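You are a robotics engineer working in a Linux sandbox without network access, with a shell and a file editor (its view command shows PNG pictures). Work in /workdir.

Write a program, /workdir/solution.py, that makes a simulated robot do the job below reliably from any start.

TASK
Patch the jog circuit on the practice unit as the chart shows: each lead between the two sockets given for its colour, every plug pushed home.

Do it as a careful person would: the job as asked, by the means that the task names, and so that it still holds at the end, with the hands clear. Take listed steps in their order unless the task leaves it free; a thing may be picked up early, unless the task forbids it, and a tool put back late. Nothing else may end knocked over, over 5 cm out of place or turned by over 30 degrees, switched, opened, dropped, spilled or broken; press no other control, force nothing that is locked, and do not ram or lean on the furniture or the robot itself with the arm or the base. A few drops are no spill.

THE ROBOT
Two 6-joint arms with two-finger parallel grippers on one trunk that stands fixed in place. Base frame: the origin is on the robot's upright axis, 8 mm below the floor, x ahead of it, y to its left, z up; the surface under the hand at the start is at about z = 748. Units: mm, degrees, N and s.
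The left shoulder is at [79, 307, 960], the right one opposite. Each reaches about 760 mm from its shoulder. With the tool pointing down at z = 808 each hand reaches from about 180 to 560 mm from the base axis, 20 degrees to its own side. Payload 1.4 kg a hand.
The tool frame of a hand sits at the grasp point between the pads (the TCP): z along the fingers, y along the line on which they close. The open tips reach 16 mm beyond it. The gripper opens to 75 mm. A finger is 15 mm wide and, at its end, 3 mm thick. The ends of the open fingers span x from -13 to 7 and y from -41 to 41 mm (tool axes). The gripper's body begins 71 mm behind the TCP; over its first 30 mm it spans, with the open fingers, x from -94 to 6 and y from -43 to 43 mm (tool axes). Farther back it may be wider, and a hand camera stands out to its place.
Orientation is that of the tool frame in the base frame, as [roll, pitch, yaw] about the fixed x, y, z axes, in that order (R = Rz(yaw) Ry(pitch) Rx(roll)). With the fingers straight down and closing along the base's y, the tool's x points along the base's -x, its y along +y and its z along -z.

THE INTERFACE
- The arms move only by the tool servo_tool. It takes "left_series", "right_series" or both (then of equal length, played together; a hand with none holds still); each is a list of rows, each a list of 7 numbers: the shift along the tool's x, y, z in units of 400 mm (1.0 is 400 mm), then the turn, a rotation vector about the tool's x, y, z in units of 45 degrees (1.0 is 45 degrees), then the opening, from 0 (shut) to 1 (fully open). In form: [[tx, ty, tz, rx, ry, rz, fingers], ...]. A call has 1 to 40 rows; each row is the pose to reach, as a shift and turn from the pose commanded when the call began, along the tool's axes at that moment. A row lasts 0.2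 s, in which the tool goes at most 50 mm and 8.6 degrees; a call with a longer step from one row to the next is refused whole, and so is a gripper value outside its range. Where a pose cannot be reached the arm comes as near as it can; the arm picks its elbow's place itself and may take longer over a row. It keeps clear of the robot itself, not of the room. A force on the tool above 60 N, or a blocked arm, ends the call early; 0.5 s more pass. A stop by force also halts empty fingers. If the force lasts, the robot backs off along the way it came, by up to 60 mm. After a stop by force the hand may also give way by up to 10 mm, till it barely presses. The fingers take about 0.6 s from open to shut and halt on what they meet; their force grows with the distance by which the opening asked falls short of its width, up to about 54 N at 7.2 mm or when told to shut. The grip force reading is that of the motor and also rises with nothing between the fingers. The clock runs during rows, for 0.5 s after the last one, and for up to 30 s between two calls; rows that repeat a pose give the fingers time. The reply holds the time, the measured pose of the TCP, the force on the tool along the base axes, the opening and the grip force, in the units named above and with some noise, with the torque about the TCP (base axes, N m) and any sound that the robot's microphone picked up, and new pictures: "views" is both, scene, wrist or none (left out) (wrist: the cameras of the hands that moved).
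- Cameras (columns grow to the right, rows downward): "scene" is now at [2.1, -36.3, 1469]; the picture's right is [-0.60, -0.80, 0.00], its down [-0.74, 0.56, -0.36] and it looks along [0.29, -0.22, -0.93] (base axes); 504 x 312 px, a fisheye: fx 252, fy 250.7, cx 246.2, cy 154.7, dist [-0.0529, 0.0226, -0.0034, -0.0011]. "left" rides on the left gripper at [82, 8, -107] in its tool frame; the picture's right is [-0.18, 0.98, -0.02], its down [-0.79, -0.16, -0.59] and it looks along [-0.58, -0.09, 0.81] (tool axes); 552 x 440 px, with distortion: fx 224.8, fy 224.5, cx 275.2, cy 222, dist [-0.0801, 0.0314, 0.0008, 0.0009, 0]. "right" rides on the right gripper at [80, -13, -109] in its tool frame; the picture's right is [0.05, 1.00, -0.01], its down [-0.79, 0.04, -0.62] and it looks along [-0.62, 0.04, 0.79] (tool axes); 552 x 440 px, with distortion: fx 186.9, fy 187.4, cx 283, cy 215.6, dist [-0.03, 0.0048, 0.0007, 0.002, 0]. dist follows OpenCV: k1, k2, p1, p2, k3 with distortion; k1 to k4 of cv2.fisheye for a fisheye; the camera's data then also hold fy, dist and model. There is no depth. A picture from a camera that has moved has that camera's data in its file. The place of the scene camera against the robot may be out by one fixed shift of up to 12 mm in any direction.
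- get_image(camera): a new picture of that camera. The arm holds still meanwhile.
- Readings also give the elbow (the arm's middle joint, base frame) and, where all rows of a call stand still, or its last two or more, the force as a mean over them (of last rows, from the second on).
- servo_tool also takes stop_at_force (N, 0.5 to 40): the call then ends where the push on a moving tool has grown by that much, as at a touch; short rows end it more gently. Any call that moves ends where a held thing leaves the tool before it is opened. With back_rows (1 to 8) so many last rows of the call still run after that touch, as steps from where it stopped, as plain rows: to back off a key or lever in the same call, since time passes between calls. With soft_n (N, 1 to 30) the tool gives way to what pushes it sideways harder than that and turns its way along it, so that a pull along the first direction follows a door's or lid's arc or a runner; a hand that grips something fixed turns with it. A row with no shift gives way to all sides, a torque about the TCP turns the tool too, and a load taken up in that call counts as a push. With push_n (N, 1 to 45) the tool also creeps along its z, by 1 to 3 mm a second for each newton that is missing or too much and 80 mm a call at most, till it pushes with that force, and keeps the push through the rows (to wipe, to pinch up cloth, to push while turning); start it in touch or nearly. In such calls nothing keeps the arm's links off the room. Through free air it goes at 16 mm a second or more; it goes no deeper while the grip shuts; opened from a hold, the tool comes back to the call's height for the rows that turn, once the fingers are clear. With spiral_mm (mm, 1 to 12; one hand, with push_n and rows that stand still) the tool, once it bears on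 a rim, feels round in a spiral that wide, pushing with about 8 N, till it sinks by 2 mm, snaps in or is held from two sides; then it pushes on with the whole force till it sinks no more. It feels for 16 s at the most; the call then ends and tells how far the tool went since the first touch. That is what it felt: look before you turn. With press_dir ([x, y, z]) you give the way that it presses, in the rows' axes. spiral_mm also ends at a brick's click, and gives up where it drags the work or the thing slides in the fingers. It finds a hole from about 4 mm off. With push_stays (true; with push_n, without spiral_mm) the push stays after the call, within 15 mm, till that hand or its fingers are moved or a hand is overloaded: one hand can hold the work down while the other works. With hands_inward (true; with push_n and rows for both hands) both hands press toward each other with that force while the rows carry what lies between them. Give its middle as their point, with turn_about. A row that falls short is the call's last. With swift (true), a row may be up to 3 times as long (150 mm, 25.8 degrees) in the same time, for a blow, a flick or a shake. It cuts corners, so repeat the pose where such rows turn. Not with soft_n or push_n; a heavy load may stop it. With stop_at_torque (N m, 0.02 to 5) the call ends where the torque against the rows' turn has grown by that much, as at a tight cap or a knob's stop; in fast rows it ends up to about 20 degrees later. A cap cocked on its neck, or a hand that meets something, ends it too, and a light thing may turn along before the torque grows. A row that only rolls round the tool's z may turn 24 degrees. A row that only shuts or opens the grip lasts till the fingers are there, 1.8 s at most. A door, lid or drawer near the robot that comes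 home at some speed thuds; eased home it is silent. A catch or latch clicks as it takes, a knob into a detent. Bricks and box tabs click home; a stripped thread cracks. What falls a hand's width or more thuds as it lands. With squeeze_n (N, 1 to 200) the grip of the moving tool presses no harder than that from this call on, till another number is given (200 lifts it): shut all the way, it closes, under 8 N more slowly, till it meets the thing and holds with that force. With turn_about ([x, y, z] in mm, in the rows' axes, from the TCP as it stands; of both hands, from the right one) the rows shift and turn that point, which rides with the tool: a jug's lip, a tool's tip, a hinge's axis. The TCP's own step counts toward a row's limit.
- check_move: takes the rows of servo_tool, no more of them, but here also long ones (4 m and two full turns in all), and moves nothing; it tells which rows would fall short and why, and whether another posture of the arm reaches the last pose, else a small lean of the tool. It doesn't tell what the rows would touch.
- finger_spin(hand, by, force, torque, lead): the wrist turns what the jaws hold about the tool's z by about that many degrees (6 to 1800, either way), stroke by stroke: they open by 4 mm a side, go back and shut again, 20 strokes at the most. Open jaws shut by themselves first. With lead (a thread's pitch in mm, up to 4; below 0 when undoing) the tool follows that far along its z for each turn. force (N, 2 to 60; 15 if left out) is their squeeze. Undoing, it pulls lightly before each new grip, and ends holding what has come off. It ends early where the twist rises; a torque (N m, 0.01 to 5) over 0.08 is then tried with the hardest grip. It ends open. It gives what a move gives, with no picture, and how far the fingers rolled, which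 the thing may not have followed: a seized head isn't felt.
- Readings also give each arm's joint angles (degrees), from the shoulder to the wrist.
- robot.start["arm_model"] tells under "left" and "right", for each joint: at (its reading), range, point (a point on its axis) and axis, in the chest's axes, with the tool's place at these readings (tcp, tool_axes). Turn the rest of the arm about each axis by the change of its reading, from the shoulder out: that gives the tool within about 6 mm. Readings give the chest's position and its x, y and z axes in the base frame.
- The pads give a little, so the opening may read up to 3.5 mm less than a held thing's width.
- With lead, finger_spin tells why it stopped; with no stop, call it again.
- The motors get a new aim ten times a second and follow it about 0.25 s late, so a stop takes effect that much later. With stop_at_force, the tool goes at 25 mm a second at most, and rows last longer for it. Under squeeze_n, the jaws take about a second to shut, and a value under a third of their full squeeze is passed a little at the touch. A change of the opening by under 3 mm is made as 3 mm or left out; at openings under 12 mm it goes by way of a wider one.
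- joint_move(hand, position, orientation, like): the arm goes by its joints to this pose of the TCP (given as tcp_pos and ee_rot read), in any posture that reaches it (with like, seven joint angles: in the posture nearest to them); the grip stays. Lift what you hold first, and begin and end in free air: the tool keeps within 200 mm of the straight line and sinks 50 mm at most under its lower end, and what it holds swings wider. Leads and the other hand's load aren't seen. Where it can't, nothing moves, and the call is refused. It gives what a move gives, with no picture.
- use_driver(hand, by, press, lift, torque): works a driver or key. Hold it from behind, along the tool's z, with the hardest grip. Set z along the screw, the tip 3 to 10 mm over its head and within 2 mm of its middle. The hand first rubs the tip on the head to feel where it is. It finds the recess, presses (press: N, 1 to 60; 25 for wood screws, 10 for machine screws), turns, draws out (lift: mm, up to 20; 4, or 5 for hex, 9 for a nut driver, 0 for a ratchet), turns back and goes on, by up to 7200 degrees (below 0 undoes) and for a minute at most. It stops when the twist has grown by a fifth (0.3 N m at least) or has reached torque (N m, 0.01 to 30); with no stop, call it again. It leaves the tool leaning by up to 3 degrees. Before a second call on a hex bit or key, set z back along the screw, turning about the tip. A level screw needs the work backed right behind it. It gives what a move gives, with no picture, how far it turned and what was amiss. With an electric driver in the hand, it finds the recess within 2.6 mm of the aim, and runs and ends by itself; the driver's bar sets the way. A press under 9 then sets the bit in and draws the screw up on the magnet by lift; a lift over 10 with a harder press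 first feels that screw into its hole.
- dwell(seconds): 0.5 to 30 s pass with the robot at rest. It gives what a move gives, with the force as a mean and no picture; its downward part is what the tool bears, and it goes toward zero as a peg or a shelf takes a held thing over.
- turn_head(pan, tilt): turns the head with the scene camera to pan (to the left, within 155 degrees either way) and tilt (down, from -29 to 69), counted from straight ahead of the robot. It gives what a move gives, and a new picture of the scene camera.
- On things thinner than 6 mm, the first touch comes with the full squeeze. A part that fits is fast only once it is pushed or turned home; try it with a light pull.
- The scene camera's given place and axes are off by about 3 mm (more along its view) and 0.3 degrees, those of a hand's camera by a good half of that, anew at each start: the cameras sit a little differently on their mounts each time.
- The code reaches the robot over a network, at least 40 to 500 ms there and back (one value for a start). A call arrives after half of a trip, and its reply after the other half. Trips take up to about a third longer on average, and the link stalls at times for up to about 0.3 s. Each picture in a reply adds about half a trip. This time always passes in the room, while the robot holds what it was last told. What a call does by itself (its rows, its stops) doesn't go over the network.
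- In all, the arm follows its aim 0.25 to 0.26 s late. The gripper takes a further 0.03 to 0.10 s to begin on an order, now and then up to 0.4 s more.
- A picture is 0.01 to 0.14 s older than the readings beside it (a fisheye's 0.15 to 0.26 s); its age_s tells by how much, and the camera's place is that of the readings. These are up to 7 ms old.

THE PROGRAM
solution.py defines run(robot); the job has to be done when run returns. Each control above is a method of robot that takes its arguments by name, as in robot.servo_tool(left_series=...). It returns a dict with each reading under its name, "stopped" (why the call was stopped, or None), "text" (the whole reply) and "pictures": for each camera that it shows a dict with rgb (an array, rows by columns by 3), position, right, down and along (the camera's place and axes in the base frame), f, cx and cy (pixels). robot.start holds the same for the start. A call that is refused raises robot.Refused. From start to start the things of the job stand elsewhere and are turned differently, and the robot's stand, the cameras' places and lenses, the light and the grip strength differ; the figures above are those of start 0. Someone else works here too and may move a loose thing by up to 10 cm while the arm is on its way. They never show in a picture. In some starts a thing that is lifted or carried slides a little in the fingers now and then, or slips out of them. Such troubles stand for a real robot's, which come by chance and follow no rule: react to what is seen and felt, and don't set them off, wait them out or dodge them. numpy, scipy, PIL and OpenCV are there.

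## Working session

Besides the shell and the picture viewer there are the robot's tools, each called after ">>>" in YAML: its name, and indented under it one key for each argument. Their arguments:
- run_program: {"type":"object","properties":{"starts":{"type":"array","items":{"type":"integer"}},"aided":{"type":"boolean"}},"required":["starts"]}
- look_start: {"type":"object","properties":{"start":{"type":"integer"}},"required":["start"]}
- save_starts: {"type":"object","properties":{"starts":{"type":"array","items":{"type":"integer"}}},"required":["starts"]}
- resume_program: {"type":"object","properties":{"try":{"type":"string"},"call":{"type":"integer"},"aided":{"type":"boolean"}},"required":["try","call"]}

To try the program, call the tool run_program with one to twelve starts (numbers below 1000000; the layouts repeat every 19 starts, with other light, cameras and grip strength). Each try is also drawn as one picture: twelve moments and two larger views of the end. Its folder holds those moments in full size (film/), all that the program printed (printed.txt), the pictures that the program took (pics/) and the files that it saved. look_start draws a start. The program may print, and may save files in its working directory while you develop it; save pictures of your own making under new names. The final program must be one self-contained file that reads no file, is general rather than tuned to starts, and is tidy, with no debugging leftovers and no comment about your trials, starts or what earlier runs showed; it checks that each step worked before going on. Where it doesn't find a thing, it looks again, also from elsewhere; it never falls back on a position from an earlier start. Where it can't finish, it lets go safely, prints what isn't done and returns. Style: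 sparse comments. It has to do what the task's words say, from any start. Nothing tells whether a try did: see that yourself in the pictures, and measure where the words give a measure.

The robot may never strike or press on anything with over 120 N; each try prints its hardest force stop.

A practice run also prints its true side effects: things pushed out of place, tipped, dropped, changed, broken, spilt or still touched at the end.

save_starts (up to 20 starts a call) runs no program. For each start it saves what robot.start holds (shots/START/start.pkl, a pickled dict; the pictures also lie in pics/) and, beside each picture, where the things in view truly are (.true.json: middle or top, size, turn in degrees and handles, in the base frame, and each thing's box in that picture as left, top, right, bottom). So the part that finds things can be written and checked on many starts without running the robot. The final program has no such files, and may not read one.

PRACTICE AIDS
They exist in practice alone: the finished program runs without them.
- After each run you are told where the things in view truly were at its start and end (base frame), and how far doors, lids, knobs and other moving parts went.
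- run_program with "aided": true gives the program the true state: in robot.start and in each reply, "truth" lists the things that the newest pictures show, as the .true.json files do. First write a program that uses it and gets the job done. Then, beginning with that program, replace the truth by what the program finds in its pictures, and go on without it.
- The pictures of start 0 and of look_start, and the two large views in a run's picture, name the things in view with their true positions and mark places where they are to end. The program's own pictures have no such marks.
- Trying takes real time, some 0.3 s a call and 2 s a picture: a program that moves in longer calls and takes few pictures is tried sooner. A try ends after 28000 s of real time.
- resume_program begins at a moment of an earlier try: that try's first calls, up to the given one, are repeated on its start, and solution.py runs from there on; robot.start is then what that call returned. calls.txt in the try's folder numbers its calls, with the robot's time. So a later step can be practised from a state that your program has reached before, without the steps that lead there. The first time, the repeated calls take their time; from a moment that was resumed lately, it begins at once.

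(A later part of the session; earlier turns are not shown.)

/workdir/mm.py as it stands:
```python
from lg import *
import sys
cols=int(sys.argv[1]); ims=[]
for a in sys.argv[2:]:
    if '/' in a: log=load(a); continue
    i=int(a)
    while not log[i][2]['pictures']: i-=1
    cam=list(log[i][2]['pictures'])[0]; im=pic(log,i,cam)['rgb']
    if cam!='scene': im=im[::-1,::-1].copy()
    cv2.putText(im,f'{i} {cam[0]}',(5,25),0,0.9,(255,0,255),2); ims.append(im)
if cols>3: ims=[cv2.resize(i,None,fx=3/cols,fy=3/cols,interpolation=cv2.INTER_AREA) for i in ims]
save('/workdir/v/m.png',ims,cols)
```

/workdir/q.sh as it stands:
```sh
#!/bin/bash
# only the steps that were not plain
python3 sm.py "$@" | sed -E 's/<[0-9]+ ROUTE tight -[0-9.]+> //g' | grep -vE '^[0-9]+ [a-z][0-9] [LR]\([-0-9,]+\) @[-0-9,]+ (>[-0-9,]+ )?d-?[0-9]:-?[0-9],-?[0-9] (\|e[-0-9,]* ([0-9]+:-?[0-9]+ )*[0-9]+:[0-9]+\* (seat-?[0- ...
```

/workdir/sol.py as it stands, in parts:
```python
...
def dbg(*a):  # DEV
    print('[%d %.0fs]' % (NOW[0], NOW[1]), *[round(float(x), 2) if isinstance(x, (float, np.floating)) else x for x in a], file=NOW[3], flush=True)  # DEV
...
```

>>> run_program:
  starts: [2,3,4,5,6,7,13,16,18]
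  aided: true

```text
start 2: the program ran to its end; ended at 554 s after 287 calls; force stops 3, the hardest at 86 N; side effects: jog unit tipped; jog unit was pushed out of place; picture: runs/029_start2/film.png
truly, at the start (base frame, mm): red practice lead middle [641.0, 255.0, 751.0]; red practice plug middle [533.0, 185.0, 754.0], turned 114.0 degrees; red practice plug middle [512.0, 230.0, 754.0], turned 114.0 degrees; yellow practice lead middle [449.0, 77.0, 751.0]; yellow practice plug middle [411.0, 193.0, 754.0], turned 20.0 degrees; yellow practice plug middle [458.0, 210.0, 754.0], turned 20.0 degrees; green practice lead middle [596.0, -389.0, 751.0]; green practice plug middle [466.0, -373.0, 754.0], turned -108.0 degrees; blue practice lead middle [418.0, -169.0, 751.0]; blue practice plug middle [374.0, -292.0, 754.0], turned -9.0 degrees; blue practice plug middle [423.0, -299.0, 754.0], turned -9.0 degrees; red coil middle [150.0, -732.0, 775.0], turned -178.0 degrees; folded blue work t-shirt middle [588.0, 462.0, 777.0], turned -92.0 degrees; folded blue work t-shirt middle [595.0, 453.0, 757.0], turned -95.0 degrees; practice start button middle [534.0, -234.0, 845.0], slid to -0.0 (shut 0.0, open 3.0)
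truly, at the end (base frame, mm): red practice lead middle [641.0, 255.0, 751.0]; red practice plug middle [533.0, 185.0, 754.0], turned 114.0 degrees; red practice plug middle [512.0, 230.0, 754.0], turned 114.0 degrees; yellow practice lead middle [553.0, -42.0, 849.0]; yellow practice plug middle [542.0, -187.0, 769.0], turned -110.0 degrees; green practice lead middle [596.0, -389.0, 751.0]; green practice plug middle [482.0, -325.0, 754.0], turned -108.0 degrees; green practice plug middle [466.0, -373.0, 754.0], turned -108.0 degrees; blue practice lead middle [464.0, 67.0, 860.0]; blue practice plug middle [482.0, 37.0, 810.0], turned 159.0 degrees; blue practice plug middle [415.0, 65.0, 817.0], turned 160.0 degrees; red coil middle [150.0, -732.0, 775.0], turned -178.0 degrees; folded blue work t-shirt middle [588.0, 462.0, 777.0], turned -92.0 degrees; folded blue work t-shirt middle [595.0, 453.0, 757.0], turned -95.0 degrees
truly, parts that move: practice start button slides from 0 (shut) to 3 (open) mm: -0 at the start, -0 to -0 on the way, -0 at the end; practice stop button slides from 0 (shut) to 3 (open) mm: -0 at the start, -0 to -0 on the way, -0 at the end
[1, 3, 7] 6
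Not done: the green lead, the red lead, the yellow lead. Last trouble: the unit's face is not to be seen.

start 3: the program ran to its end; ended at 909 s after 380 calls; force stops 0; side effects: none; picture: runs/029_start3/film.png
truly, at the start (base frame, mm): red practice lead middle [589.0, 452.0, 735.0]; red practice plug middle [470.0, 396.0, 739.0], turned 106.0 degrees; red practice plug middle [456.0, 444.0, 739.0], turned 106.0 degrees; yellow practice lead middle [397.0, 232.0, 735.0]; yellow practice plug middle [361.0, 360.0, 739.0], turned 5.0 degrees; yellow practice plug middle [411.0, 364.0, 739.0], turned 5.0 degrees; green practice lead middle [650.0, -199.0, 735.0]; green practice plug middle [530.0, -142.0, 739.0], turned -104.0 degrees; green practice plug middle [517.0, -191.0, 739.0], turned -104.0 degrees; blue practice lead middle [384.0, 41.0, 735.0]; blue practice plug middle [345.0, -86.0, 739.0], turned -6.0 degrees; blue practice plug middle [395.0, -91.0, 739.0], turned -6.0 degrees; red coil middle [206.0, -489.0, 758.0], turned -177.0 degrees; practice unit middle [515.0, 123.0, 794.0], turned -90.0 degrees; practice stop button middle [530.0, 44.0, 836.0], slid to -0.0 (shut 0.0, open 3.0); practice start button middle [530.0, -34.0, 836.0], slid to -0.0 (shut 0.0, open 3.0)
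truly, at the end (base frame, mm): red practice lead middle [341.0, 123.0, 758.0]; red practice plug middle [471.0, 41.0, 789.0], turned -88.0 degrees; red practice plug middle [417.0, 256.0, 739.0], turned 103.0 degrees; yellow practice lead middle [439.0, 18.0, 750.0]; yellow practice plug middle [474.0, 2.0, 789.0], turned -86.0 degrees; yellow practice plug middle [475.0, -37.0, 789.0], turned -87.0 degrees; green practice lead middle [374.0, 56.0, 772.0]; green practice plug middle [459.0, 196.0, 789.0], turned 96.0 degrees; green practice plug middle [475.0, -77.0, 789.0], turned 92.0 degrees; blue practice lead middle [412.0, 160.0, 756.0]; blue practice plug middle [465.0, 158.0, 789.0], turned 93.0 degrees; blue practice plug middle [461.0, 237.0, 789.0], turned 93.0 degrees; red coil middle [206.0, -489.0, 758.0], turned -177.0 degrees; folded blue work t-shirt middle [554.0, 650.0, 761.0], turned -91.0 degrees; folded blue work t-shirt middle [561.0, 641.0, 741.0], turned -94.0 degrees
truly, parts that move: practice stop button slides from 0 (shut) to 3 (open) mm: -0 at the start, -0 to -0 on the way, -0 at the end; practice start button slides from 0 (shut) to 3 (open) mm: -0 at the start, -0 to -0 on the way, -0 at the end
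[0, 1, 3, 6, 7, 8] 6
Not done: the green lead. Last trouble: the unit gives way before the green plug goes home.

start 4: the program ran to its end; ended at 696 s after 317 calls; force stops 0; side effects: none; picture: runs/029_start4/film.png
truly, at the start (base frame, mm): red practice plug middle [633.0, 261.0, 746.0], turned 125.0 degrees; yellow practice lead middle [420.0, 60.0, 743.0]; yellow practice plug middle [393.0, 186.0, 746.0], turned 1.0 degrees; yellow practice plug middle [443.0, 187.0, 746.0], turned 1.0 degrees; green practice lead middle [706.0, -278.0, 743.0]; green practice plug middle [577.0, -268.0, 746.0], turned -105.0 degrees; blue practice lead middle [467.0, -142.0, 743.0]; blue practice plug middle [436.0, -268.0, 746.0], turned -3.0 degrees; blue practice plug middle [486.0, -270.0, 746.0], turned -3.0 degrees; red coil middle [287.0, -701.0, 766.0], turned -166.0 degrees; practice unit middle [570.0, 19.0, 796.0], turned -95.0 degrees; practice stop button middle [577.0, -52.0, 834.0], slid to -0.0 (shut 0.0, open 3.0)
truly, at the end (base frame, mm): red practice lead middle [414.0, 82.0, 771.0]; red practice plug middle [503.0, -29.0, 789.0], turned -95.0 degrees; red practice plug middle [517.0, 181.0, 789.0], turned -93.0 degrees; yellow practice lead middle [446.0, -77.0, 769.0]; yellow practice plug middle [501.0, -64.0, 789.0], turned -94.0 degrees; yellow practice plug middle [498.0, -99.0, 789.0], turned -94.0 degrees; green practice lead middle [411.0, -5.0, 774.0]; green practice plug middle [513.0, 111.0, 788.0], turned 86.0 degrees; green practice plug middle [495.0, -134.0, 789.0], turned 85.0 degrees; blue practice lead middle [398.0, 120.0, 759.0]; blue practice plug middle [511.0, 76.0, 789.0], turned 85.0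 degrees; blue practice plug middle [515.0, 146.0, 789.0], turned -71.0 degrees; red coil middle [287.0, -701.0, 766.0], turned -166.0 degrees; folded blue work t-shirt middle [583.0, 527.0, 769.0], turned -88.0 degrees; folded blue work t-shirt middle [591.0, 519.0, 750.0], turned -90.0 degrees
truly, parts that move: practice stop button slides from 0 (shut) to 3 (open) mm: -0 at the start, -0 to -0 on the way, -0 at the end; practice start button slides from 0 (shut) to 3 (open) mm: -0 at the start, -0 to -0 on the way, -0 at the end
[0, 1, 2, 3, 6, 7, 8, 9] 0
All eight plugs are home.

start 5: the program ran to its end; ended at 1144 s after 503 calls; force stops 2, the hardest at 88 N; side effects: none; picture: runs/029_start5/film.png
truly, at the start (base frame, mm): red practice lead middle [607.0, 572.0, 751.0]; red practice plug middle [495.0, 499.0, 755.0], turned 112.0 degrees; red practice plug middle [476.0, 546.0, 755.0], turned 112.0 degrees; yellow practice lead middle [421.0, 362.0, 751.0]; yellow practice plug middle [377.0, 488.0, 755.0], turned 9.0 degrees; yellow practice plug middle [426.0, 496.0, 755.0], turned 9.0 degrees; green practice lead middle [653.0, -52.0, 751.0]; green practice plug middle [521.0, -35.0, 755.0], turned -86.0 degrees; green practice plug middle [524.0, -85.0, 755.0], turned -86.0 degrees; blue practice lead middle [351.0, 219.0, 749.0]; blue practice plug middle [399.0, 94.0, 755.0], turned 32.0 degrees; blue practice plug middle [441.0, 120.0, 755.0], turned 32.0 degrees; red coil middle [234.0, -411.0, 776.0], turned 150.0 degrees; practice start button middle [608.0, 78.0, 855.0], slid to -0.0 (shut 0.0, open 3.0)
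truly, at the end (base frame, mm): red practice lead middle [346.0, 183.0, 767.0]; red practice plug middle [466.0, 117.0, 803.0], turned 111.0 degrees; yellow practice lead middle [377.0, 22.0, 768.0]; yellow practice plug middle [482.0, 79.0, 803.0], turned -68.0 degrees; yellow practice plug middle [497.0, 42.0, 803.0], turned 111.0 degrees; green practice lead middle [370.0, 98.0, 791.0]; green practice plug middle [408.0, 268.0, 803.0], turned 112.0 degrees; green practice plug middle [512.0, 4.0, 803.0], turned 111.0 degrees; blue practice lead middle [315.0, 230.0, 749.0]; blue practice plug middle [421.0, 230.0, 803.0], turned 106.0 degrees; blue practice plug middle [391.0, 305.0, 803.0], turned 112.0 degrees; red coil middle [234.0, -411.0, 776.0], turned 150.0 degrees; practice unit middle [514.0, 201.0, 812.0], turned -68.0 degrees
truly, parts that move: practice start button slides from 0 (shut) to 3 (open) mm: -0 at the start, -0 to -0 on the way, -0 at the end; practice stop button slides from 0 (shut) to 3 (open) mm: -0 at the start, -0 to -0 on the way, -0 at the end
[0, 1, 2, 3, 6, 7, 8, 9] 5
All eight plugs are home.

start 6: the program ran to its end; ended at 903 s after 345 calls; force stops 1, the hardest at 72 N; side effects: none; picture: runs/029_start6/film.png
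truly, at the start (base frame, mm): red practice lead middle [494.0, 423.0, 745.0]; red practice plug middle [362.0, 394.0, 749.0], turned 88.0 degrees; red practice plug middle [364.0, 444.0, 749.0], turned 88.0 degrees; yellow practice lead middle [341.0, 174.0, 745.0]; yellow practice plug middle [357.0, 307.0, 749.0], turned -18.0 degrees; yellow practice plug middle [405.0, 292.0, 749.0], turned -18.0 degrees; green practice lead middle [613.0, -113.0, 745.0]; green practice plug middle [483.0, -82.0, 749.0], turned -92.0 degrees; green practice plug middle [481.0, -132.0, 749.0], turned -92.0 degrees; blue practice lead middle [379.0, 30.0, 745.0]; blue practice plug middle [342.0, -99.0, 749.0], turned -5.0 degrees; blue practice plug middle [392.0, -104.0, 749.0], turned -5.0 degrees; practice unit middle [510.0, 174.0, 807.0], turned -87.0 degrees; practice stop button middle [531.0, 93.0, 851.0], slid to -0.0 (shut 0.0, open 3.0); practice start button middle [535.0, 11.0, 851.0], slid to -0.0 (shut 0.0, open 3.0)
truly, at the end (base frame, mm): red practice lead middle [330.0, 190.0, 774.0]; red practice plug middle [435.0, 83.0, 798.0], turned 100.0 degrees; yellow practice lead middle [328.0, 23.0, 760.0]; yellow practice plug middle [442.0, 42.0, 798.0], turned -80.0 degrees; yellow practice plug middle [448.0, 2.0, 799.0], turned -80.0 degrees; green practice lead middle [342.0, 89.0, 778.0]; green practice plug middle [406.0, 244.0, 798.0], turned 99.0 degrees; green practice plug middle [456.0, -39.0, 799.0], turned 99.0 degrees; blue practice lead middle [319.0, 206.0, 772.0]; blue practice plug middle [413.0, 203.0, 798.0], turned 100.0 degrees; red coil middle [199.0, -469.0, 771.0], turned 135.0 degrees; folded blue work t-shirt middle [506.0,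 709.0, 771.0], turned -87.0 degrees; folded blue work t-shirt middle [514.0, 701.0, 752.0], turned -90.0 degrees
truly, parts that move: practice stop button slides from 0 (shut) to 3 (open) mm: -0 at the start, -0 to -0 on the way, -0 at the end; practice start button slides from 0 (shut) to 3 (open) mm: -0 at the start, -0 to -0 on the way, -0 at the end
[0, 1, 2, 3, 6, 7, 8, 9] 3
All eight plugs are home.

start 7: the program ran to its end; ended at 1006 s after 430 calls; force stops 1, the hardest at 84 N; side effects: none; picture: runs/029_start7/film.png
truly, at the start (base frame, mm): red practice lead middle [603.0, 357.0, 736.0]; red practice plug middle [495.0, 293.0, 740.0], turned 118.0 degrees; red practice plug middle [471.0, 337.0, 740.0], turned 118.0 degrees; yellow practice lead middle [411.0, 39.0, 737.0]; yellow practice plug middle [374.0, 164.0, 740.0], turned 6.0 degrees; yellow practice plug middle [424.0, 169.0, 740.0], turned 6.0 degrees; green practice lead middle [600.0, -184.0, 736.0]; green practice plug middle [468.0, -203.0, 740.0], turned -57.0 degrees; green practice plug middle [495.0, -245.0, 740.0], turned -57.0 degrees; blue practice lead middle [321.0, -48.0, 734.0]; blue practice plug middle [367.0, -171.0, 740.0], turned 31.0 degrees; blue practice plug middle [409.0, -145.0, 740.0], turned 31.0 degrees; practice start button middle [527.0, -128.0, 833.0], slid to -0.0 (shut 0.0, open 3.0); practice stop button middle [537.0, -54.0, 833.0], slid to -0.0 (shut 0.0, open 3.0); practice unit middle [533.0, 22.0, 793.0], turned -98.0 degrees
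truly, at the end (base frame, mm): red practice lead middle [349.0, 20.0, 770.0]; red practice plug middle [414.0, 153.0, 785.0], turned -83.0 degrees; red practice plug middle [443.0, -69.0, 785.0], turned -83.0 degrees; yellow practice lead middle [406.0, -130.0, 773.0]; yellow practice plug middle [447.0, -106.0, 785.0], turned -83.0 degrees; green practice lead middle [361.0, -65.0, 771.0]; blue practice lead middle [325.0, 72.0, 734.0]; blue practice plug middle [429.0, 42.0, 785.0], turned 97.0 degrees; blue practice plug middle [419.0, 116.0, 785.0], turned -82.0 degrees; red coil middle [192.0, -607.0, 759.0], turned 136.0 degrees; folded blue work t-shirt middle [546.0, 551.0, 763.0], turned -90.0 degrees; folded blue work t-shirt middle [553.0, 542.0, 743.0], turned -92.0 degrees
truly, parts that move: practice start button slides from 0 (shut) to 3 (open) mm: -0 at the start, -0 to -0 on the way, -0 at the end; practice stop button slides from 0 (shut) to 3 (open) mm: -0 at the start, -0 to -0 on the way, -0 at the end
[0, 1, 2, 3, 6, 7, 8, 9] 3
All eight plugs are home.

start 13: the program ran to its end; ended at 867 s after 365 calls; force stops 0; side effects: none; picture: runs/029_start13/film.png
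truly, at the start (base frame, mm): red practice lead middle [493.0, 229.0, 745.0]; red practice plug middle [357.0, 230.0, 749.0], turned 67.0 degrees; red practice plug middle [376.0, 276.0, 749.0], turned 67.0 degrees; yellow practice lead middle [282.0, 18.0, 746.0]; yellow practice plug middle [306.0, 150.0, 749.0], turned -21.0 degrees; yellow practice plug middle [353.0, 132.0, 749.0], turned -21.0 degrees; green practice lead middle [645.0, -309.0, 745.0]; green practice plug middle [515.0, -281.0, 749.0], turned -91.0 degrees; green practice plug middle [514.0, -331.0, 749.0], turned -91.0 degrees; blue practice lead middle [323.0, -74.0, 745.0]; blue practice plug middle [360.0, -202.0, 749.0], turned 27.0 degrees; blue practice plug middle [404.0, -179.0, 749.0], turned 27.0 degrees; practice stop button middle [561.0, -95.0, 849.0], slid to -0.0 (shut 0.0, open 3.0); practice start button middle [574.0, -175.0, 849.0], slid to -0.0 (shut 0.0, open 3.0); practice unit middle [533.0, -18.0, 806.0], turned -81.0 degrees; folded blue work t-shirt middle [430.0, 497.0, 771.0], turned -83.0 degrees
truly, at the end (base frame, mm): red practice lead middle [361.0, 12.0, 781.0]; red practice plug middle [491.0, -90.0, 798.0], turned -78.0 degrees; yellow practice lead middle [387.0, -188.0, 767.0]; yellow practice plug middle [499.0, -130.0, 798.0], turned -78.0 degrees; yellow practice plug middle [508.0, -169.0, 798.0], turned -78.0 degrees; green practice lead middle [397.0, -90.0, 779.0]; green practice plug middle [456.0, 67.0, 798.0], turned 102.0 degrees; green practice plug middle [516.0, -209.0, 798.0], turned 102.0 degrees; blue practice lead middle [343.0, 43.0, 769.0]; blue practice plug middle [464.0, 28.0, 798.0], turned 102.0 degrees; blue practice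 plug middle [448.0, 106.0, 798.0], turned 103.0 degrees; folded blue work t-shirt middle [430.0, 497.0, 771.0], turned -83.0 degrees; folded blue work t-shirt middle [439.0, 490.0, 752.0], turned -85.0 degrees; red coil middle [182.0, -689.0, 771.0], turned -130.0 degrees
truly, parts that move: practice stop button slides from 0 (shut) to 3 (open) mm: -0 at the start, -0 to -0 on the way, -0 at the end; practice start button slides from 0 (shut) to 3 (open) mm: -0 at the start, -0 to -0 on the way, -0 at the end
[0, 1, 2, 3, 6, 7, 8, 9] 0
All eight plugs are home.

start 16: the program ran to its end; ended at 1168 s after 545 calls; force stops 0; side effects: none; picture: runs/029_start16/film.png
truly, at the start (base frame, mm): red practice lead middle [253.0, 672.0, 749.0]; red practice plug middle [243.0, 545.0, 753.0], turned 170.0 degrees; red practice plug middle [194.0, 554.0, 753.0], turned 170.0 degrees; yellow practice lead middle [316.0, 258.0, 749.0]; yellow practice plug middle [204.0, 328.0, 753.0], turned 49.0 degrees; yellow practice plug middle [240.0, 363.0, 753.0], turned 41.0 degrees; green practice lead middle [646.0, 261.0, 749.0]; green practice plug middle [545.0, 174.0, 753.0], turned -17.0 degrees; green practice plug middle [593.0, 160.0, 753.0], turned -17.0 degrees; blue practice lead middle [382.0, 279.0, 750.0]; blue practice plug middle [425.0, 159.0, 753.0], turned 30.0 degrees; red coil middle [610.0, -386.0, 773.0], turned -146.0 degrees; practice stop button middle [489.0, 379.0, 843.0], slid to -0.0 (shut 0.0, open 3.0); practice unit middle [421.0, 407.0, 804.0], turned -33.0 degrees; practice start button middle [550.0, 340.0, 843.0], slid to -0.0 (shut 0.0, open 3.0); wiring chart middle [594.0, 529.0, 882.0], turned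 -40.0 degrees
truly, at the end (base frame, mm): red practice lead middle [392.0, 417.0, 834.0]; red practice plug middle [434.0, 325.0, 796.0], turned -34.0 degrees; yellow practice lead middle [427.0, 193.0, 776.0]; yellow practice plug middle [497.0, 287.0, 796.0], turned -32.0 degrees; yellow practice plug middle [466.0, 307.0, 796.0], turned -32.0 degrees; green practice lead middle [646.0, 261.0, 749.0]; green practice plug middle [545.0, 174.0, 753.0], turned -17.0 degrees; green practice plug middle [593.0, 160.0, 753.0], turned -17.0 degrees; blue practice lead middle [301.0, 367.0, 773.0]; blue practice plug middle [342.0, 384.0, 797.0], turned 148.0 degrees; blue practice plug middle [281.0, 422.0, 796.0], turned 148.0 degrees; practice unit middle [425.0, 412.0, 804.0], turned -32.0 degrees; practice stop button middle [494.0, 386.0, 843.0], slid to -0.0 (shut 0.0, open 3.0); practice start button middle [555.0, 347.0, 843.0], slid to -0.0 (shut 0.0, open 3.0); wiring chart middle [594.0, 529.0, 882.0], turned -40.0 degrees; folded blue work t-shirt middle [47.0, 757.0, 775.0], turned -46.0 degrees
truly, parts that move: practice stop button slides from 0 (shut) to 3 (open) mm: -0 at the start, -0 to -0 on the way, -0 at the end; practice start button slides from 0 (shut) to 3 (open) mm: -0 at the start, -0 to -0 on the way, -0 at the end
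[1, 3, 7, 8] 2
Not done: the green lead, the red lead. Last trouble: the red plug doesn't find its socket.

start 18: the program ran to its end; ended at 703 s after 308 calls; force stops 0; side effects: none; picture: runs/029_start18/film.png
truly, at the start (base frame, mm): red practice lead middle [656.0, -237.0, 739.0]; red practice plug middle [574.0, -135.0, 742.0], turned 28.0 degrees; red practice plug middle [618.0, -111.0, 742.0], turned 28.0 degrees; yellow practice lead middle [312.0, -160.0, 726.0]; yellow practice plug middle [434.0, -114.0, 742.0], turned -83.0 degrees; yellow practice plug middle [440.0, -163.0, 742.0], turned -84.0 degrees; green practice lead middle [307.0, -602.0, 739.0]; green practice plug middle [215.0, -503.0, 742.0], turned -113.0 degrees; green practice plug middle [195.0, -549.0, 742.0], turned -113.0 degrees; blue practice lead middle [262.0, -280.0, 739.0]; blue practice plug middle [181.0, -384.0, 742.0], turned -27.0 degrees; blue practice plug middle [226.0, -407.0, 742.0], turned -27.0 degrees; practice stop button middle [404.0, -469.0, 837.0], slid to -0.0 (shut 0.0, open 3.0); practice start button middle [356.0, -528.0, 837.0], slid to -0.0 (shut 0.0, open 3.0); practice unit middle [440.0, -400.0, 796.0], turned -129.0 degrees; wiring chart middle [580.0, -551.0, 866.0], turned -134.0 degrees
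truly, at the end (base frame, mm): red practice lead middle [401.0, -329.0, 787.0]; red practice plug middle [504.0, -239.0, 788.0], turned -127.0 degrees; red practice plug middle [366.0, -421.0, 788.0], turned -127.0 degrees; yellow practice lead middle [229.0, -400.0, 761.0]; yellow practice plug middle [344.0, -451.0, 788.0], turned -127.0 degrees; yellow practice plug middle [321.0, -481.0, 788.0], turned -128.0 degrees; green practice lead middle [190.0, -419.0, 752.0]; green practice plug middle [246.0, -498.0, 742.0], turned 81.0 degrees; green practice plug middle [295.0, -509.0, 789.0], turned 51.0 degrees; blue practice lead middle [365.0, -225.0, 763.0]; blue practice plug middle [481.0, -270.0, 788.0], turned 53.0 degrees; blue practice plug middle [435.0, -330.0, 788.0], turned 53.0 degrees; practice start button middle [377.0, -548.0, 837.0], slid to -0.0 (shut 0.0, open 3.0); practice stop button middle [423.0, -488.0, 837.0], slid to -0.0 (shut 0.0, open 3.0); practice unit middle [457.0, -418.0, 796.0], turned -127.0 degrees; wiring chart middle [580.0, -551.0, 866.0], turned -134.0 degrees
truly, parts that move: practice stop button slides from 0 (shut) to 3 (open) mm: -0 at the start, -0 to -0 on the way, -0 at the end; practice start button slides from 0 (shut) to 3 (open) mm: -0 at the start, -0 to -0 on the way, -0 at the end
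[0, 1, 3, 6, 7, 8] 6
Not done: the green lead. Last trouble: the unit gives way before the green plug goes home.
```

```bash
cd /workdir && ./q.sh 29
```

```text
== 029_start13
98 y8 R(31,0,0,0) @-116,152,77 d-1:2,1 |e7,0,-2 12:9 |e7,0,-3 12:13 19:15 <135 NOTE slid 6> seat-3.7 seat-4.6 
139 y8 R(31,'again') @-18,-141,0 |e1,-1,1 12:11 19:13 <158 NOTE slid 6> seat-0.5 seat-1.2 
162 y8 R(31,'again') @-18,-141,0 |e-1,0,0 12:12 15:13* seat0.7 
191 r0 L(31,0,0,0) @-92,200,-136 d-1:0,0 |e2,1,-2 12:10 19:13 <214 NOTE slid 6> seat-1.2 seat-1.6 
218 r0 L(31,'again') @-18,182,0 |e1,0,0 12:13 15:13* seat-0.2 
273 g9 R(31,0,0,0) @-70,-180,74 d-2:0,1 |e-1,-2,-1 12:6 19:9 <294 NOTE slid 8> seat-1.6 seat-2.4 
298 g9 R(31,'again') @-18,-181,0 |e-1,1,0 12:12 17:13* S! seat-0.8 
316 g2 R(37,0,0,0) @-23,-229,17 d-3:1,0 |e-4,-2,-2 12:7 19:10 seat-1.2 seat-1.6 
343 g2 R(31,'again') @-18,101,0 |e-3,0,-3 12:11* seats 
== 029_start16
36 y7 L(31,0,-27,0) @-83,120,73 d-1:-1,-1 |e-5,-2,4 12:-5 |e-5,-2,2 12:3 19:5 22:9* seat-0.0 
74 y8 L(31,16,-27,0) @-133,132,64 d1:-2,0 |e-4,-2,2 12:-3 |e-3,-2,1 12:-2 |e-1,-2,1 12:0 |e0,-2,0 12:3 |e2,-2,1 12:9 |e1,-2,-9 12:13 |e2,-2,-10 12:15 <159 the yellow plug doesn't find its socket> 
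165 y8 L(31,16,14,0) @-106,137,20 d1:-1,-1 |e-2,-1,1 12:-1 |e-2,-2,1 12:5 19:9 22:16* seat0.2 
229 b1 L(26,0,0,0) @-108,-150,-109 d5:-3,-8 d-2:0,-5 d-1:3,-10 |e-1,1,0 12:6 19:8 22:12* seat-0.2 
270 r0 L(14,0,180,0) @61,276,-157 >-95,-40,0 d3:2,0 S! 
292 r6 L(31,0,0,0) @-85,-39,6 d-1:-1,-1 |e6,-1,-8 12:7 |e7,-1,-7 12:7 |e7,-1,-8 12:5 |e7,-1,-7 12:7 |e6,-1,-8 12:7 |e6,-1,-8 12:7 |e7,-1,-7 12:4 <374 the red plug doesn't find its socket> S! 
387 r6 L(31,0,0,0) @-71,-35,-9 d-1:0,-1 |e7,-1,-7 12:8 |e7,-1,-8 12:8 |e8,-1,-7 12:8 |e7,-1,-8 12:8 |e7,-1,-8 12:8 |e8,-1,-8 12:8 |e7,-1,-8 12:14 19:16 <474 NOTE slid 7> seat-6.3 seat-5.6 
478 r6 L(31,'again') @-16,-55,0 |e0,-1,1 12:8 19:10 21:12* seat-1.4 S! S! seat-0.3 <504 NOTE haul 250 6 9> 
504 r6 L(31,'again') @-16,-55,0 <518 heard: pop']> <518 NOTE pulled 21> |e0,0,-1 12:7 19:10 seat-1.5 
== 029_start18
105 y8 R(23,0,0,0) @-102,161,62 d-0:0,-1 |e-1,0,-1 12:6 19:9 <128 NOTE slid 12> seat-1.0 seat-0.4 
132 y8 R(26,'again') @-17,-133,0 |e0,1,-2 12:13* seat0.4 
145 r0 R(26,-16,0,0) @11,292,154 d1:0,-1 |e-1,1,-1 12:7 19:8 <167 NOTE slid 10> seat-4.3 seat-4.5 
171 r0 R(31,'again') @-17,171,0 |e0,0,-1 12:9 19:11 <185 NOTE slid 10> seat-0.6 seat-1.1 
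189 r0 R(31,'again') @-17,171,0 |e1,0,2 12:14 15:14* seat-0.5 
208 r6 R(31,-8,0,0) @-43,354,116 d2:-4,0 d2:-3,1 |e-1,-1,-1 12:6 19:10 20:11* seat-0.5 
253 g9 R(23,0,-14,0) @-81,-178,108 d0:0,-1 |e2,1,-3 12:1 |e1,-1,-4 12:1 |e1,-1,-3 12:10 <291 NOTE slid 19> seat-2.4 seat-2.4 <295 the unit gives way before the green plug goes home> seat-2.5 <297 the unit gives way before the gree
== 029_start2
105 y8 R(37,-8,14,0) @-60,129,75 d6:-3,-2 <113 the yellow plug is not in the fingers> 
118 y8 R(42,-26,22,0) @-16,105,65 >-70,20,90 d2:1,-1 <124 the yellow plug is not in the fingers> S! 
129 y8 R(42,-26,0,0) @-12,105,70 >-70,0,90 d6:-6,-4 d2:-4,2 d2:-2,-2 <148 force on tool passed its lim> <148 the right hand did not get where it should> <settle> <150 force on tool passed its lim> <151 heard: click', 'force on too
== 029_start3
166 r6 L(37,0,27,0) @-24,178,-35 d-1:1,0 <175 the left hand does not line up with the socket> S! S! 
183 r6 L(37,0,0,0) @-31,177,-6 d-1:-2,-2 S! <193 the left hand did not get where it should> S! <settle> S! S! 
201 r6 L(42,0,0,-18) @-33,175,-5 >-70,260,75 S! d-0:2,1 S! <210 the left hand did not get where it should> <settle> S! S! 
217 r6 L(31,0,27,0) @-51,199,61 S! <221 heard: pop']> <222 something is in the way at the red plug> S! S! 
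224 r6 L(0,-13,0,14) @-51,200,64 >-70,260,75 S! d0:0,0 S! 
236 r6 L(31,0,0,0) @-75,259,62 d-1:1,0 S! S! S! S! S! |e-1,1,-4 12:8 19:11 21:13* <259 NOTE slid 6> S! seat0.6 
278 g9 R(31,0,0,0) @-68,-200,103 d-2:0,0 |e-2,-2,-5 12:7 <297 NOTE slid 9> seat-4.7 seat-4.6 
302 g9 R(31,'again') @-18,-177,0 |e0,1,-3 12:9 <317 NOTE slid 6> seat-3.3 seat-3.7 
322 g9 R(31,'again') @-18,-177,0 |e-1,1,-4 12:10 <334 NOTE slid 9> seat-2.3 <338 a green plug doesn't go home> S! 
340 g2 R(31,0,0,0) @73,-264,9 d-2:0,0 S! |e0,0,-6 12:0 <359 NOTE slid 10> |e1,0,-7 12:8 <372 NOTE slid 13> seat-4.0 S! seat-4.4 <377 the unit gives way before the green plug goes home> 
== 029_start4
29 y7 R(31,0,0,0) @-134,143,96 d-3:4,-1 d-2:-4,-1 d-2:-4,1 |e1,-1,-1 12:0 |e1,-1,-1 12:0 |e2,-1,-1 12:9 17:13* seat1.0 
257 g9 R(31,0,0,0) @-72,-179,105 d-2:2,0 |e2,-1,-1 12:9 19:13* S! seat-0.7 
== 029_start5
125 r6 L(37,0,27,0) @-31,184,-37 d0:-1,1 <133 arm was blocked; commanded p> <133 the left hand did not get where it should> <settle> <135 force on tool passed its lim> <136 force on tool passed its lim> <settle> <settle> 
151 r6 None(None) @-13,141,-96 seat-5.2 <152 NOTE haul 230 6 34> 
152 r0 L(31,'again') @-18,183,0 <163 heard: pop']> <163 NOTE pulled 12> |e-3,0,0 12:-3 |e-4,0,1 12:6 17:12* seat1.1 
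198 r0 R(37,-16,-14,0) @-72,-73,69 <201 the red plug is not where it was> 
203 r0 None(None) @-26,-55,39 seat-0.1 <204 NOTE haul 230 6 43> 
204 r6 L(31,'again') @-18,-61,0 <216 heard: pop']> <216 NOTE pulled 12> |e-1,0,-1 12:-1 |e-2,0,-2 12:-1 |e-1,0,-2 12:7 19:11 20:14* seat-0.3 
267 r0 L(26,0,0,0) @-118,86,40 d0:-2,0 |e4,-1,-5 12:6 |e3,-1,-7 12:5 |e3,-1,-8 12:5 |e2,-1,-8 12:5 |e3,-1,-8 12:5 |e3,-1,-8 12:5 |e2,-1,-7 12:5 <348 the red plug doesn't find its socket> 
362 r0 R(42,-26,0,0) @-29,-36,-1 >-70,-20,-60 <363 the red plug is not where it was> S! seat-0.3 <374 NOTE haul 230 6 40> 
374 r6 L(31,'again') @-18,-61,0 <382 heard: pop']> <382 NOTE pulled 15> |e0,-1,-1 12:12 15:14* seat0.4 
405 r0 L(31,16,27,0) @-36,75,-30 d2:0,0 <413 the left hand does not line up with the socket> S! 
== 029_start6
162 r6 L(37,16,27,0) @-52,146,-57 d1:-2,0 <171 the left hand did not get where it should> <173 force on tool passed its lim> <settle> <settle> S! 
180 r6 L(42,13,0,-18) @-22,159,7 >-70,20,45 d1:-10,28 <188 held thing left tool; comman> <188 the left hand did not get where it should> <settle> <settle> 
193 r6 L(31,0,14,0) @-71,240,69 d-0:6,2 d0:2,1 |e3,1,-3 12:3 19:15 21:18* seat0.9 
275 g2 R(42,0,0,-42) @-27,-176,40 >-70,-240,0 d0:-1,-1 <282 the green plug is not in the fingers> 
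== 029_start7
50 y8 R(31,0,0,0) @-68,111,98 d-2:0,0 |e-2,-1,0 12:-2 |e-2,-1,0 12:6 19:8 21:11* seat-0.1 
177 r6 L(37,-8,14,0) @-51,162,-36 d-0:3,0 <187 the left hand did not get where it should> <190 force on tool passed its lim> <settle> <settle> 
219 r6 None(None) @-11,159,124 seat-5.5 <220 NOTE haul 250 6 16> 
220 r0 R(31,'again') @-17,168,0 <231 heard: pop']> <231 NOTE pulled 19> |e-3,0,0 12:4 19:8 20:10* seat-0.8 
300 g9 R(31,0,0,0) @-73,-181,94 d-2:0,-1 <312 the right hand does not line up with the socket> 
319 g9 R(31,0,0,0) @-72,-180,89 d-2:0,0 <330 the right hand does not line up with the socket> 
379 g2 R(37,0,0,0) @-35,-17,-16 d-0:0,-1 |e5,0,-7 12:4 |e5,0,-7 12:4 |e5,0,-7 12:14 17:18* seats 
```

```bash
cd /workdir && python3 sm.py 29/2 | cut -c1-420; python3 mm.py 4 29/2 105 107 112 118 121 129 133 146
```

```text
== 029_start2
22 b3 R(31,0,0,0) @-85,-202,-96 d-1:1,1 |e0,0,-1 12:7 19:10 21:13* seat0.0 
48 b1 R(31,16,0,0) @-37,-205,-90 d0:-1,1 |e0,-1,-1 12:8 19:11 22:17* seat-0.3 
78 y7 L(31,0,-27,0) @-64,269,112 d-2:2,-1 |e-2,0,0 12:4 19:7 21:10* seat-0.4 
105 y8 R(37,-8,14,0) @-60,129,75 d6:-3,-2 <113 the yellow plug is not in the fingers> 
118 y8 R(42,-26,22,0) @-16,105,65 >-70,20,90 d2:1,-1 <124 the yellow plug is not in the fingers> S! 
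129 y8 R(42,-26,0,0) @-12,105,70 >-70,0,90 d6:-6,-4 d2:-4,2 d2:-2,-2 <147 ROUTE tight -3.11> <148 force on tool passed its lim> <148 the right hand did not get where it should> <settle> <150 force on tool passed its lim> <151 heard: click', 'force on too> <152 heard: click']> <settle> <settle> <201 the unit's face is not to be seen> <243 the unit's face is not to be seen> <285 the unit's face is not to be seen> 
```

View /workdir/v/m.png

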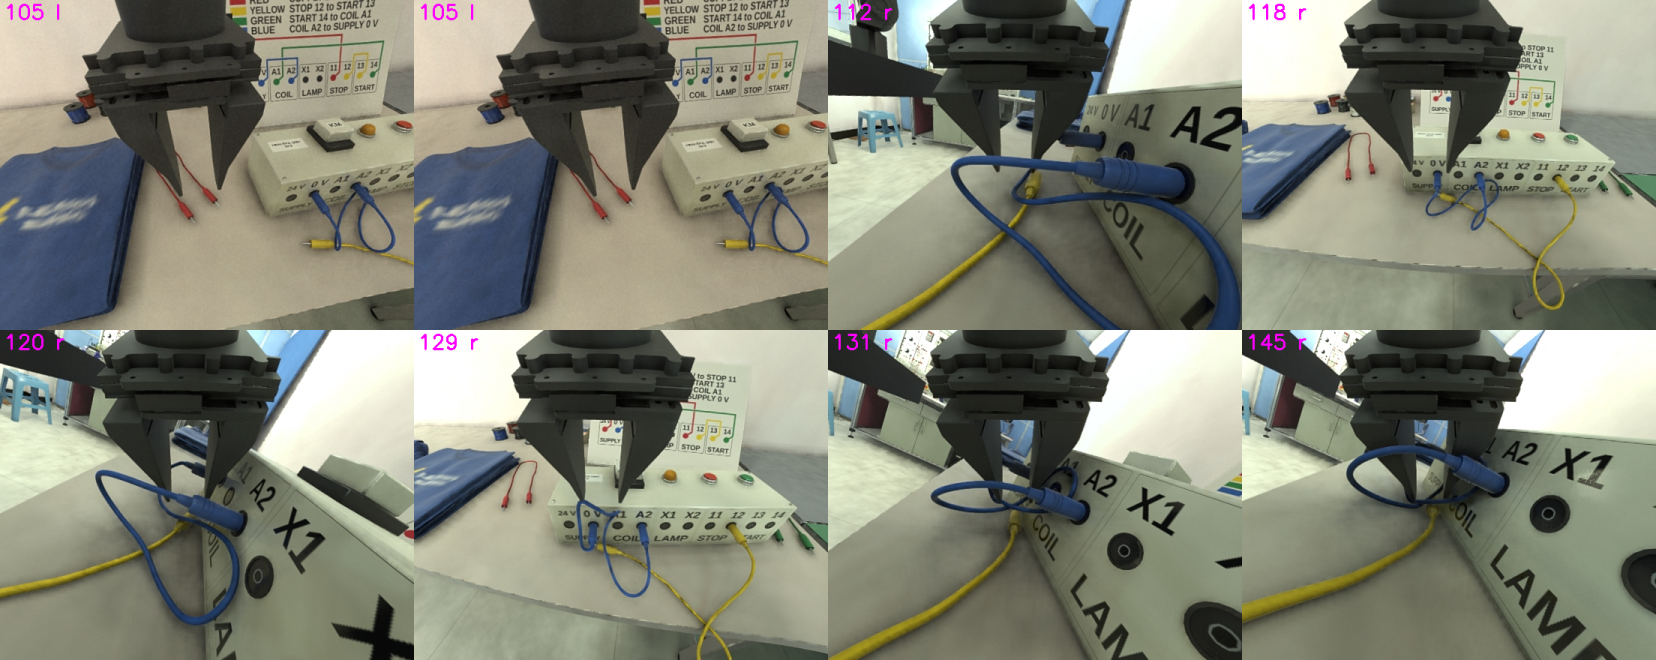

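```bash
cd /workdir && python3 sm.py 29 20 | grep -E '^(==|[0-9]+ [a-z][0-9] )' | grep -v again | sed -E 's/^([0-9]+ [a-z][0-9] [A-Za-z]+)\([^)]*\) (@[-0-9,]+)( >[-0-9,]+)?.*/\1\2\3;/' | tr '\n' ' ' | sed 's/== /\n/g' | cut -c1-520
```

```text
029_start13 20 b3 R@-139,-147,-72; 47 b1 R@-93,-128,-66; 72 y7 R@-143,198,56; 98 y8 R@-116,152,77; 178 r0 L@-28,316,145 >-95,200,-120; 191 r0 L@-92,200,-136; 232 r6 L@-78,246,6; 257 g9 R@-9,-306,169 >-70,-180,75; 273 g9 R@-70,-180,74; 316 g2 R@-23,-229,17; 
029_start16 21 b3 L@-147,-135,-117 >-95,-20,-90; 36 y7 L@-83,120,73; 74 y8 L@-133,132,64; 165 y8 L@-106,137,20; 205 b3 L@-135,-51,-95; 229 b1 L@-108,-150,-109; 270 r0 L@61,276,-157 >-95,-40,0; 292 r6 L@-85,-39,6; 387 r6 L@-71,-35,-9; 
029_start18<10 ROUTE tight -2.14>  21 b3 R@-104,-132,-77; 48 b1 R@-153,-142,-72 >-70,-140,-60; 60 b1 R@-69,-138,-58; 82 y7 R@-131,214,47; 105 y8 R@-102,161,62; 145 r0 R@11,292,154; 208 r6 R@-43,354,116; 239 g9 R@-32,-272,-162 >-70,-180,90; 253 g9 R@-81,-178,108; 
029_start2 22 b3 R@-85,-202,-96; 48 b1 R@-37,-205,-90; 78 y7 L@-64,269,112; 105 y8 R@-60,129,75; 118 y8 R@-16,105,65 >-70,20,90; 129 y8 R@-12,105,70 >-70,0,90; 
029_start3 24 b3 L@-106,-201,-96; 53 b1 L@-58,-207,-85; 78 y7 L@-91,229,96; 102 y8 L@-42,232,93; 126 r0 L@12,323,-164 >-70,180,-75; 141 r0 L@-69,179,-79; 166 r6 L@-24,178,-35; 183 r6 L@-31,177,-6; 201 r6 L@-33,175,-5 >-70,260,75; 217 r6 L@-51,199,61; 224 r6 L@-51,200,64 >-70,260,75; 236 r6 L@-75,259,62; 264 g9 R@41,-302,144 >-70,-200,105; 278 g9 R@-68,-200,103; 340 g2 R@73,-264,9; 
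029_start4 29 y7 R@-134,143,96; 93 y8 L@-85,144,94; 116 b3 R@-52,-291,-87; 145 b1 R@-1,-208,-53 >-70,-180,-60; 159 b1 L@-75,-181,-56; 181 r0 L@72,291,-139 >-70,160,-90; 195 r0 L@-68,156,-105; 220 r6 L@44,206,-19; 242 g9 R@98,-288,170 >-70,-180,105; 257 g9 R@-72,-179,105; 284 g2 R@73,-207,18; 
029_start5 22 b3 L@-126,-103,-68; 41 b1 L@-90,-78,-63; 58 y7 L@-78,273,89; 75 y8 L@-18,239,56; 93 r0 L@40,324,-168 >-70,180,-75; 107 r0 L@-68,178,-80; 125 r6 L@-31,184,-37; 151 r6 None@-13,141,-96; 198 r0 R@-72,-73,69; 203 r0 None@-26,-55,39; 267 r0 L@-118,86,40; 362 r0 R@-29,-36,-1 >-70,-20,-60; 405 r0 L@-36,75,-30; 419 r0 L@-48,103,1; 437 g9 R@-20,-274,162 >-70,-180,90; 453 g9 R@-66,-182,100; 478 g2 R@-24,-204,44; 
029_start6 20 y7 L@-84,133,70; 47 y8 L@-82,20,67; 71 b3 L@-116,-255,-98; 95 b1 L@-44,-249,-84; 121 r0 L@-58,277,174 >-70,180,-75; 136 r0 L@-77,179,-108; 162 r6 L@-52,146,-57; 180 r6 L@-22,159,7 >-70,20,45; 193 r6 L@-71,240,69; 224 g9 R@6,-280,168 >-70,-200,105; 240 g9 R@-69,-200,103; 275 g2 R@-27,-176,40 >-70,-240,0; 291 g2 L@-25,-177,39 >-95,-220,45; 308 g2 L@-68,-230,18; 
029_start7 22 y7 R@-116,112,103; 50 y8 R@-68,111,98; 90 b3 R@-83,-209,-51; 115 b1 L@-39,-168,-51; 140 r0 L@-39,310,-144 >-70,180,-90; 154 r0 L@-77,178,-97; 177 r6 L@-51,162,-36; 219 r6 None@-11,159,124; 258 r0 R@-71,210,71; 285 g9 R@28,-234,-154 >-70,-180,90; 300 g9 R@-73,-181,94; 319 g9 R@-72,-180,89; 337 g9 R@-56,-163,62; 365 g2 R@-21,-175,49 >-70,20,90; 379 g2 R@-35,-17,-16; 
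020_start0 24 b3 R@-40,-189,-81; 44 b1 R@-107,-188,-85; 66 y7 R@-52,237,82; 84 y8 R@-119,178,72; 105 r0 L@84,292,172 >-95,180,-120; 120 r0 L@-95,178,-123; 143 r6 L@50,231,-23; 169 g9 R@72,-310,152 >-70,-180,75; 185 g9 R@-69,-179,78; 204 g2 R@78,-252,16; 
020_start1 26 b3 L@-47,-139,-58; 44 b1 L@-93,-167,-59; 63 y7 L@-124,264,90; 81 y8 L@-64,230,97; 103 r0 L@68,265,165 >-95,160,-105; 118 r0 L@-96,160,-107; 139 r6 L@29,210,-26; 160 g9 R@8,-266,-175 >-70,-180,105; 174 g9 R@-70,-179,103; 196 g2 R@-23,-172,40 >-70,-200,105; 209 g2 R@-47,-220,20; 
020_start13 20 b3 R@-139,-148,-72; 46 b1 R@-93,-128,-66; 72 y7 R@-143,198,57; 97 y8 R@-114,154,75; 145 r0 L@-37,310,148 >-70,200,-105; 158 r0 L@-71,202,-118; 183 r6 L@-52,236,-22; 230 g9 R@5,-308,170 >-70,-180,75; 245 g9 R@-69,-179,74; 299 g2 R@3,-237,14; 
020_start16 21 b3 L@-147,-135,-117 >-95,-20,-90; 36 y7 L@-83,121,73; 96 y8 L@-133,131,66; 
020_start18<10 ROUTE tight -2.09>  21 b3 R@-104,-132,-77; 44 b1 R@-154,-142,-72 >-70,-140,-60; 56 b1 R@-68,-139,-58; 77 y7 R@-131,214,47; 132 y8 R@-103,160,61; 191 r0 R@18,300,150; 300 r6 R@-21,381,104; 333 r6 R@-23,382,104; 
020_start3 24 b3 L@-56,-206,-96; 50 b1 L@-114,-197,-67; 73 y7 L@-91,229,94; 96 y8 L@-56,218,79; 119 r0 L@12,323,-164 >-70,180,-75; 134 r0 L@-68,178,-88; 177 r6 L@-24,175,-40 >-70,260,75; 192 r6 None@-23,169,-31; 
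```

```bash
cd /workdir && python3 mm.py 4 29/3 166 183 29/5 125 151 29/6 162 180 29/7 177 219
```

```text
(no output)
```

View /workdir/v/m.png

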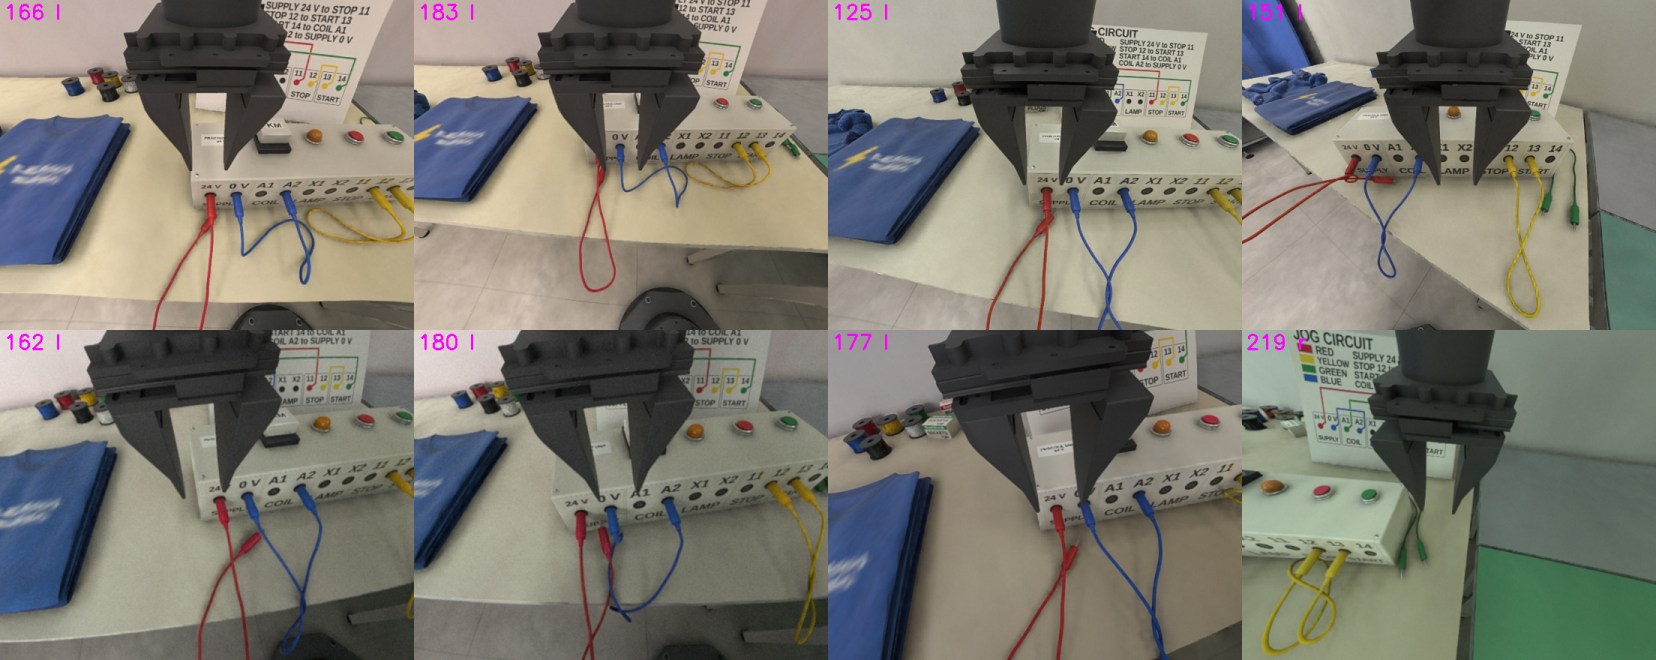

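```bash
cd /workdir && cat > t30.py <<'E'
import sys,re,glob
def nums(s): return [float(x) for x in re.findall(r'-?\d+\.?\d*',s)]
def P(b): v=nums(b); return '%d,%d,%d'%(v[0],v[1],v[3])
for col in sys.argv[1].split(','):
 for run in sys.argv[2:]:
  for d in sorted(glob.glob(f'runs/{int(run):03d}_start*')):
    out=[];sv=[];last=None
    for l in open(d+'/dbg.txt'):
        m=re.match(r'\[(\d+) (\d+)s\] (.*)',l)
        if not m: continue
        i,t,s=m.groups(); B=re.findall(r'\[([^\]]*)\]',s)
        if s.startswith('survey '+col):
            if i!=last: sv=[]
            last=i; sv.append(P(B[0]))
        if s.startswith('PLAN '+col) and 'again' not in s:
            p=P(B[1]); mate=[x for x in sv[:2] if x!=p][:1]
            out.append('%s%s>%s'%(p,'(%s)'%mate[0] if mate else '',P(B[2]) if len(B)>2 else 'S'+s.split()[2]))
    if out: print(col[0],d[6:].replace('_start','/'),' '.join(out[:3]))
E
python3 t30.py red,green 20 29
```

```text
r 20/0 84,291,171(77,242,171)>-95,180,-120 -95,178,-122(66,233,-129)>S0 50,230,-22>S6
r 20/1 68,265,164(55,216,164)>-95,160,-105 -96,159,-107(39,215,-85)>S0 29,209,-26(-14,143,-3)>S6
r 20/13 -37,310,148(-63,267,148)>-70,200,-105 -71,202,-118(-63,267,148)>S0 -52,236,-22(-8,160,-1)>S6
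r 20/18 18,299,149(43,343,149)>S0 -20,380,103>S6 -22,382,103>S6
r 20/3 12,323,-164(26,275,-164)>-70,180,-75 -68,178,-87(-14,191,-108)>S0 -23,174,-39>-70,260,75
r 29/13 -27,316,145(-56,275,144)>-95,200,-120 -92,199,-135(-58,273,135)>S0 -78,245,6>S6
r 29/16 61,275,-157(81,229,-157)>-95,-40,0 -85,-38,6>S6 -71,-35,-9(7,0,25)>S6
r 29/18 10,292,153(32,337,152)>S0 -42,354,116>S6
r 29/3 12,322,-164(26,275,-164)>-70,180,-75 -69,178,-79(-22,191,-97)>S0 -24,177,-35>S6
r 29/4 71,291,-139(105,253,-138)>-70,160,-90 -68,156,-105(65,209,-124)>S0 43,205,-18>S6
r 29/5 40,324,-167(50,275,-167)>-70,180,-75 -67,178,-79(-25,196,-104)>S0 -30,183,-37>S6
r 29/6 -57,276,174(-62,227,174)>-70,180,-75 -76,179,-108(-62,226,177)>S0 -51,145,-57>S6
r 29/7 -39,309,-144(-9,269,-144)>-70,180,-90 -76,177,-97(-51,200,-120)>S0 -50,161,-36(-72,176,-9)>S6
g 20/0 72,-310,152(94,-265,152)>-70,-180,75 -68,-179,77(89,-250,44)>S9 78,-252,16>S2
g 20/1 7,-265,-175(4,-216,-175)>-70,-180,105 -69,-179,103(-6,-193,108)>S9 -22,-171,40(-12,-145,8)>-70,-200,105
g 20/13 5,-308,169(14,-259,169)>-70,-180,75 -68,-178,73(7,-245,59)>S9 3,-236,14>S2
g 29/13 -9,-306,169(0,-257,168)>-70,-180,75 -69,-179,73(-5,-243,67)>S9 -23,-228,16(-6,-164,2)>S2
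g 29/18 -32,-272,-162(-47,-224,-162)>-70,-180,90 -81,-178,107(-49,-224,-162)>S9
g 29/3 40,-301,143(123,-304,153)>-70,-200,105 -67,-200,103(113,-263,44)>S9 73,-263,9>S2
g 29/4 97,-288,169(106,-239,169)>-70,-180,105 -71,-179,104(98,-209,55)>S9 73,-206,18>S2
g 29/5 -19,-274,162(-5,-227,155)>-70,-180,90 -65,-181,100(-7,-225,140)>S9 -24,-204,43>S2
g 29/6 5,-280,167(18,-251,171)>-70,-200,105 -68,-200,103(-27,-208,114)>S9 -26,-175,40(-84,-215,-4)>-70,-240,0
g 29/7 28,-233,-153(11,-203,-166)>-70,-180,90 -72,-181,93(-6,-196,87)>S9 -72,-179,89(-15,-184,76)>S9
```

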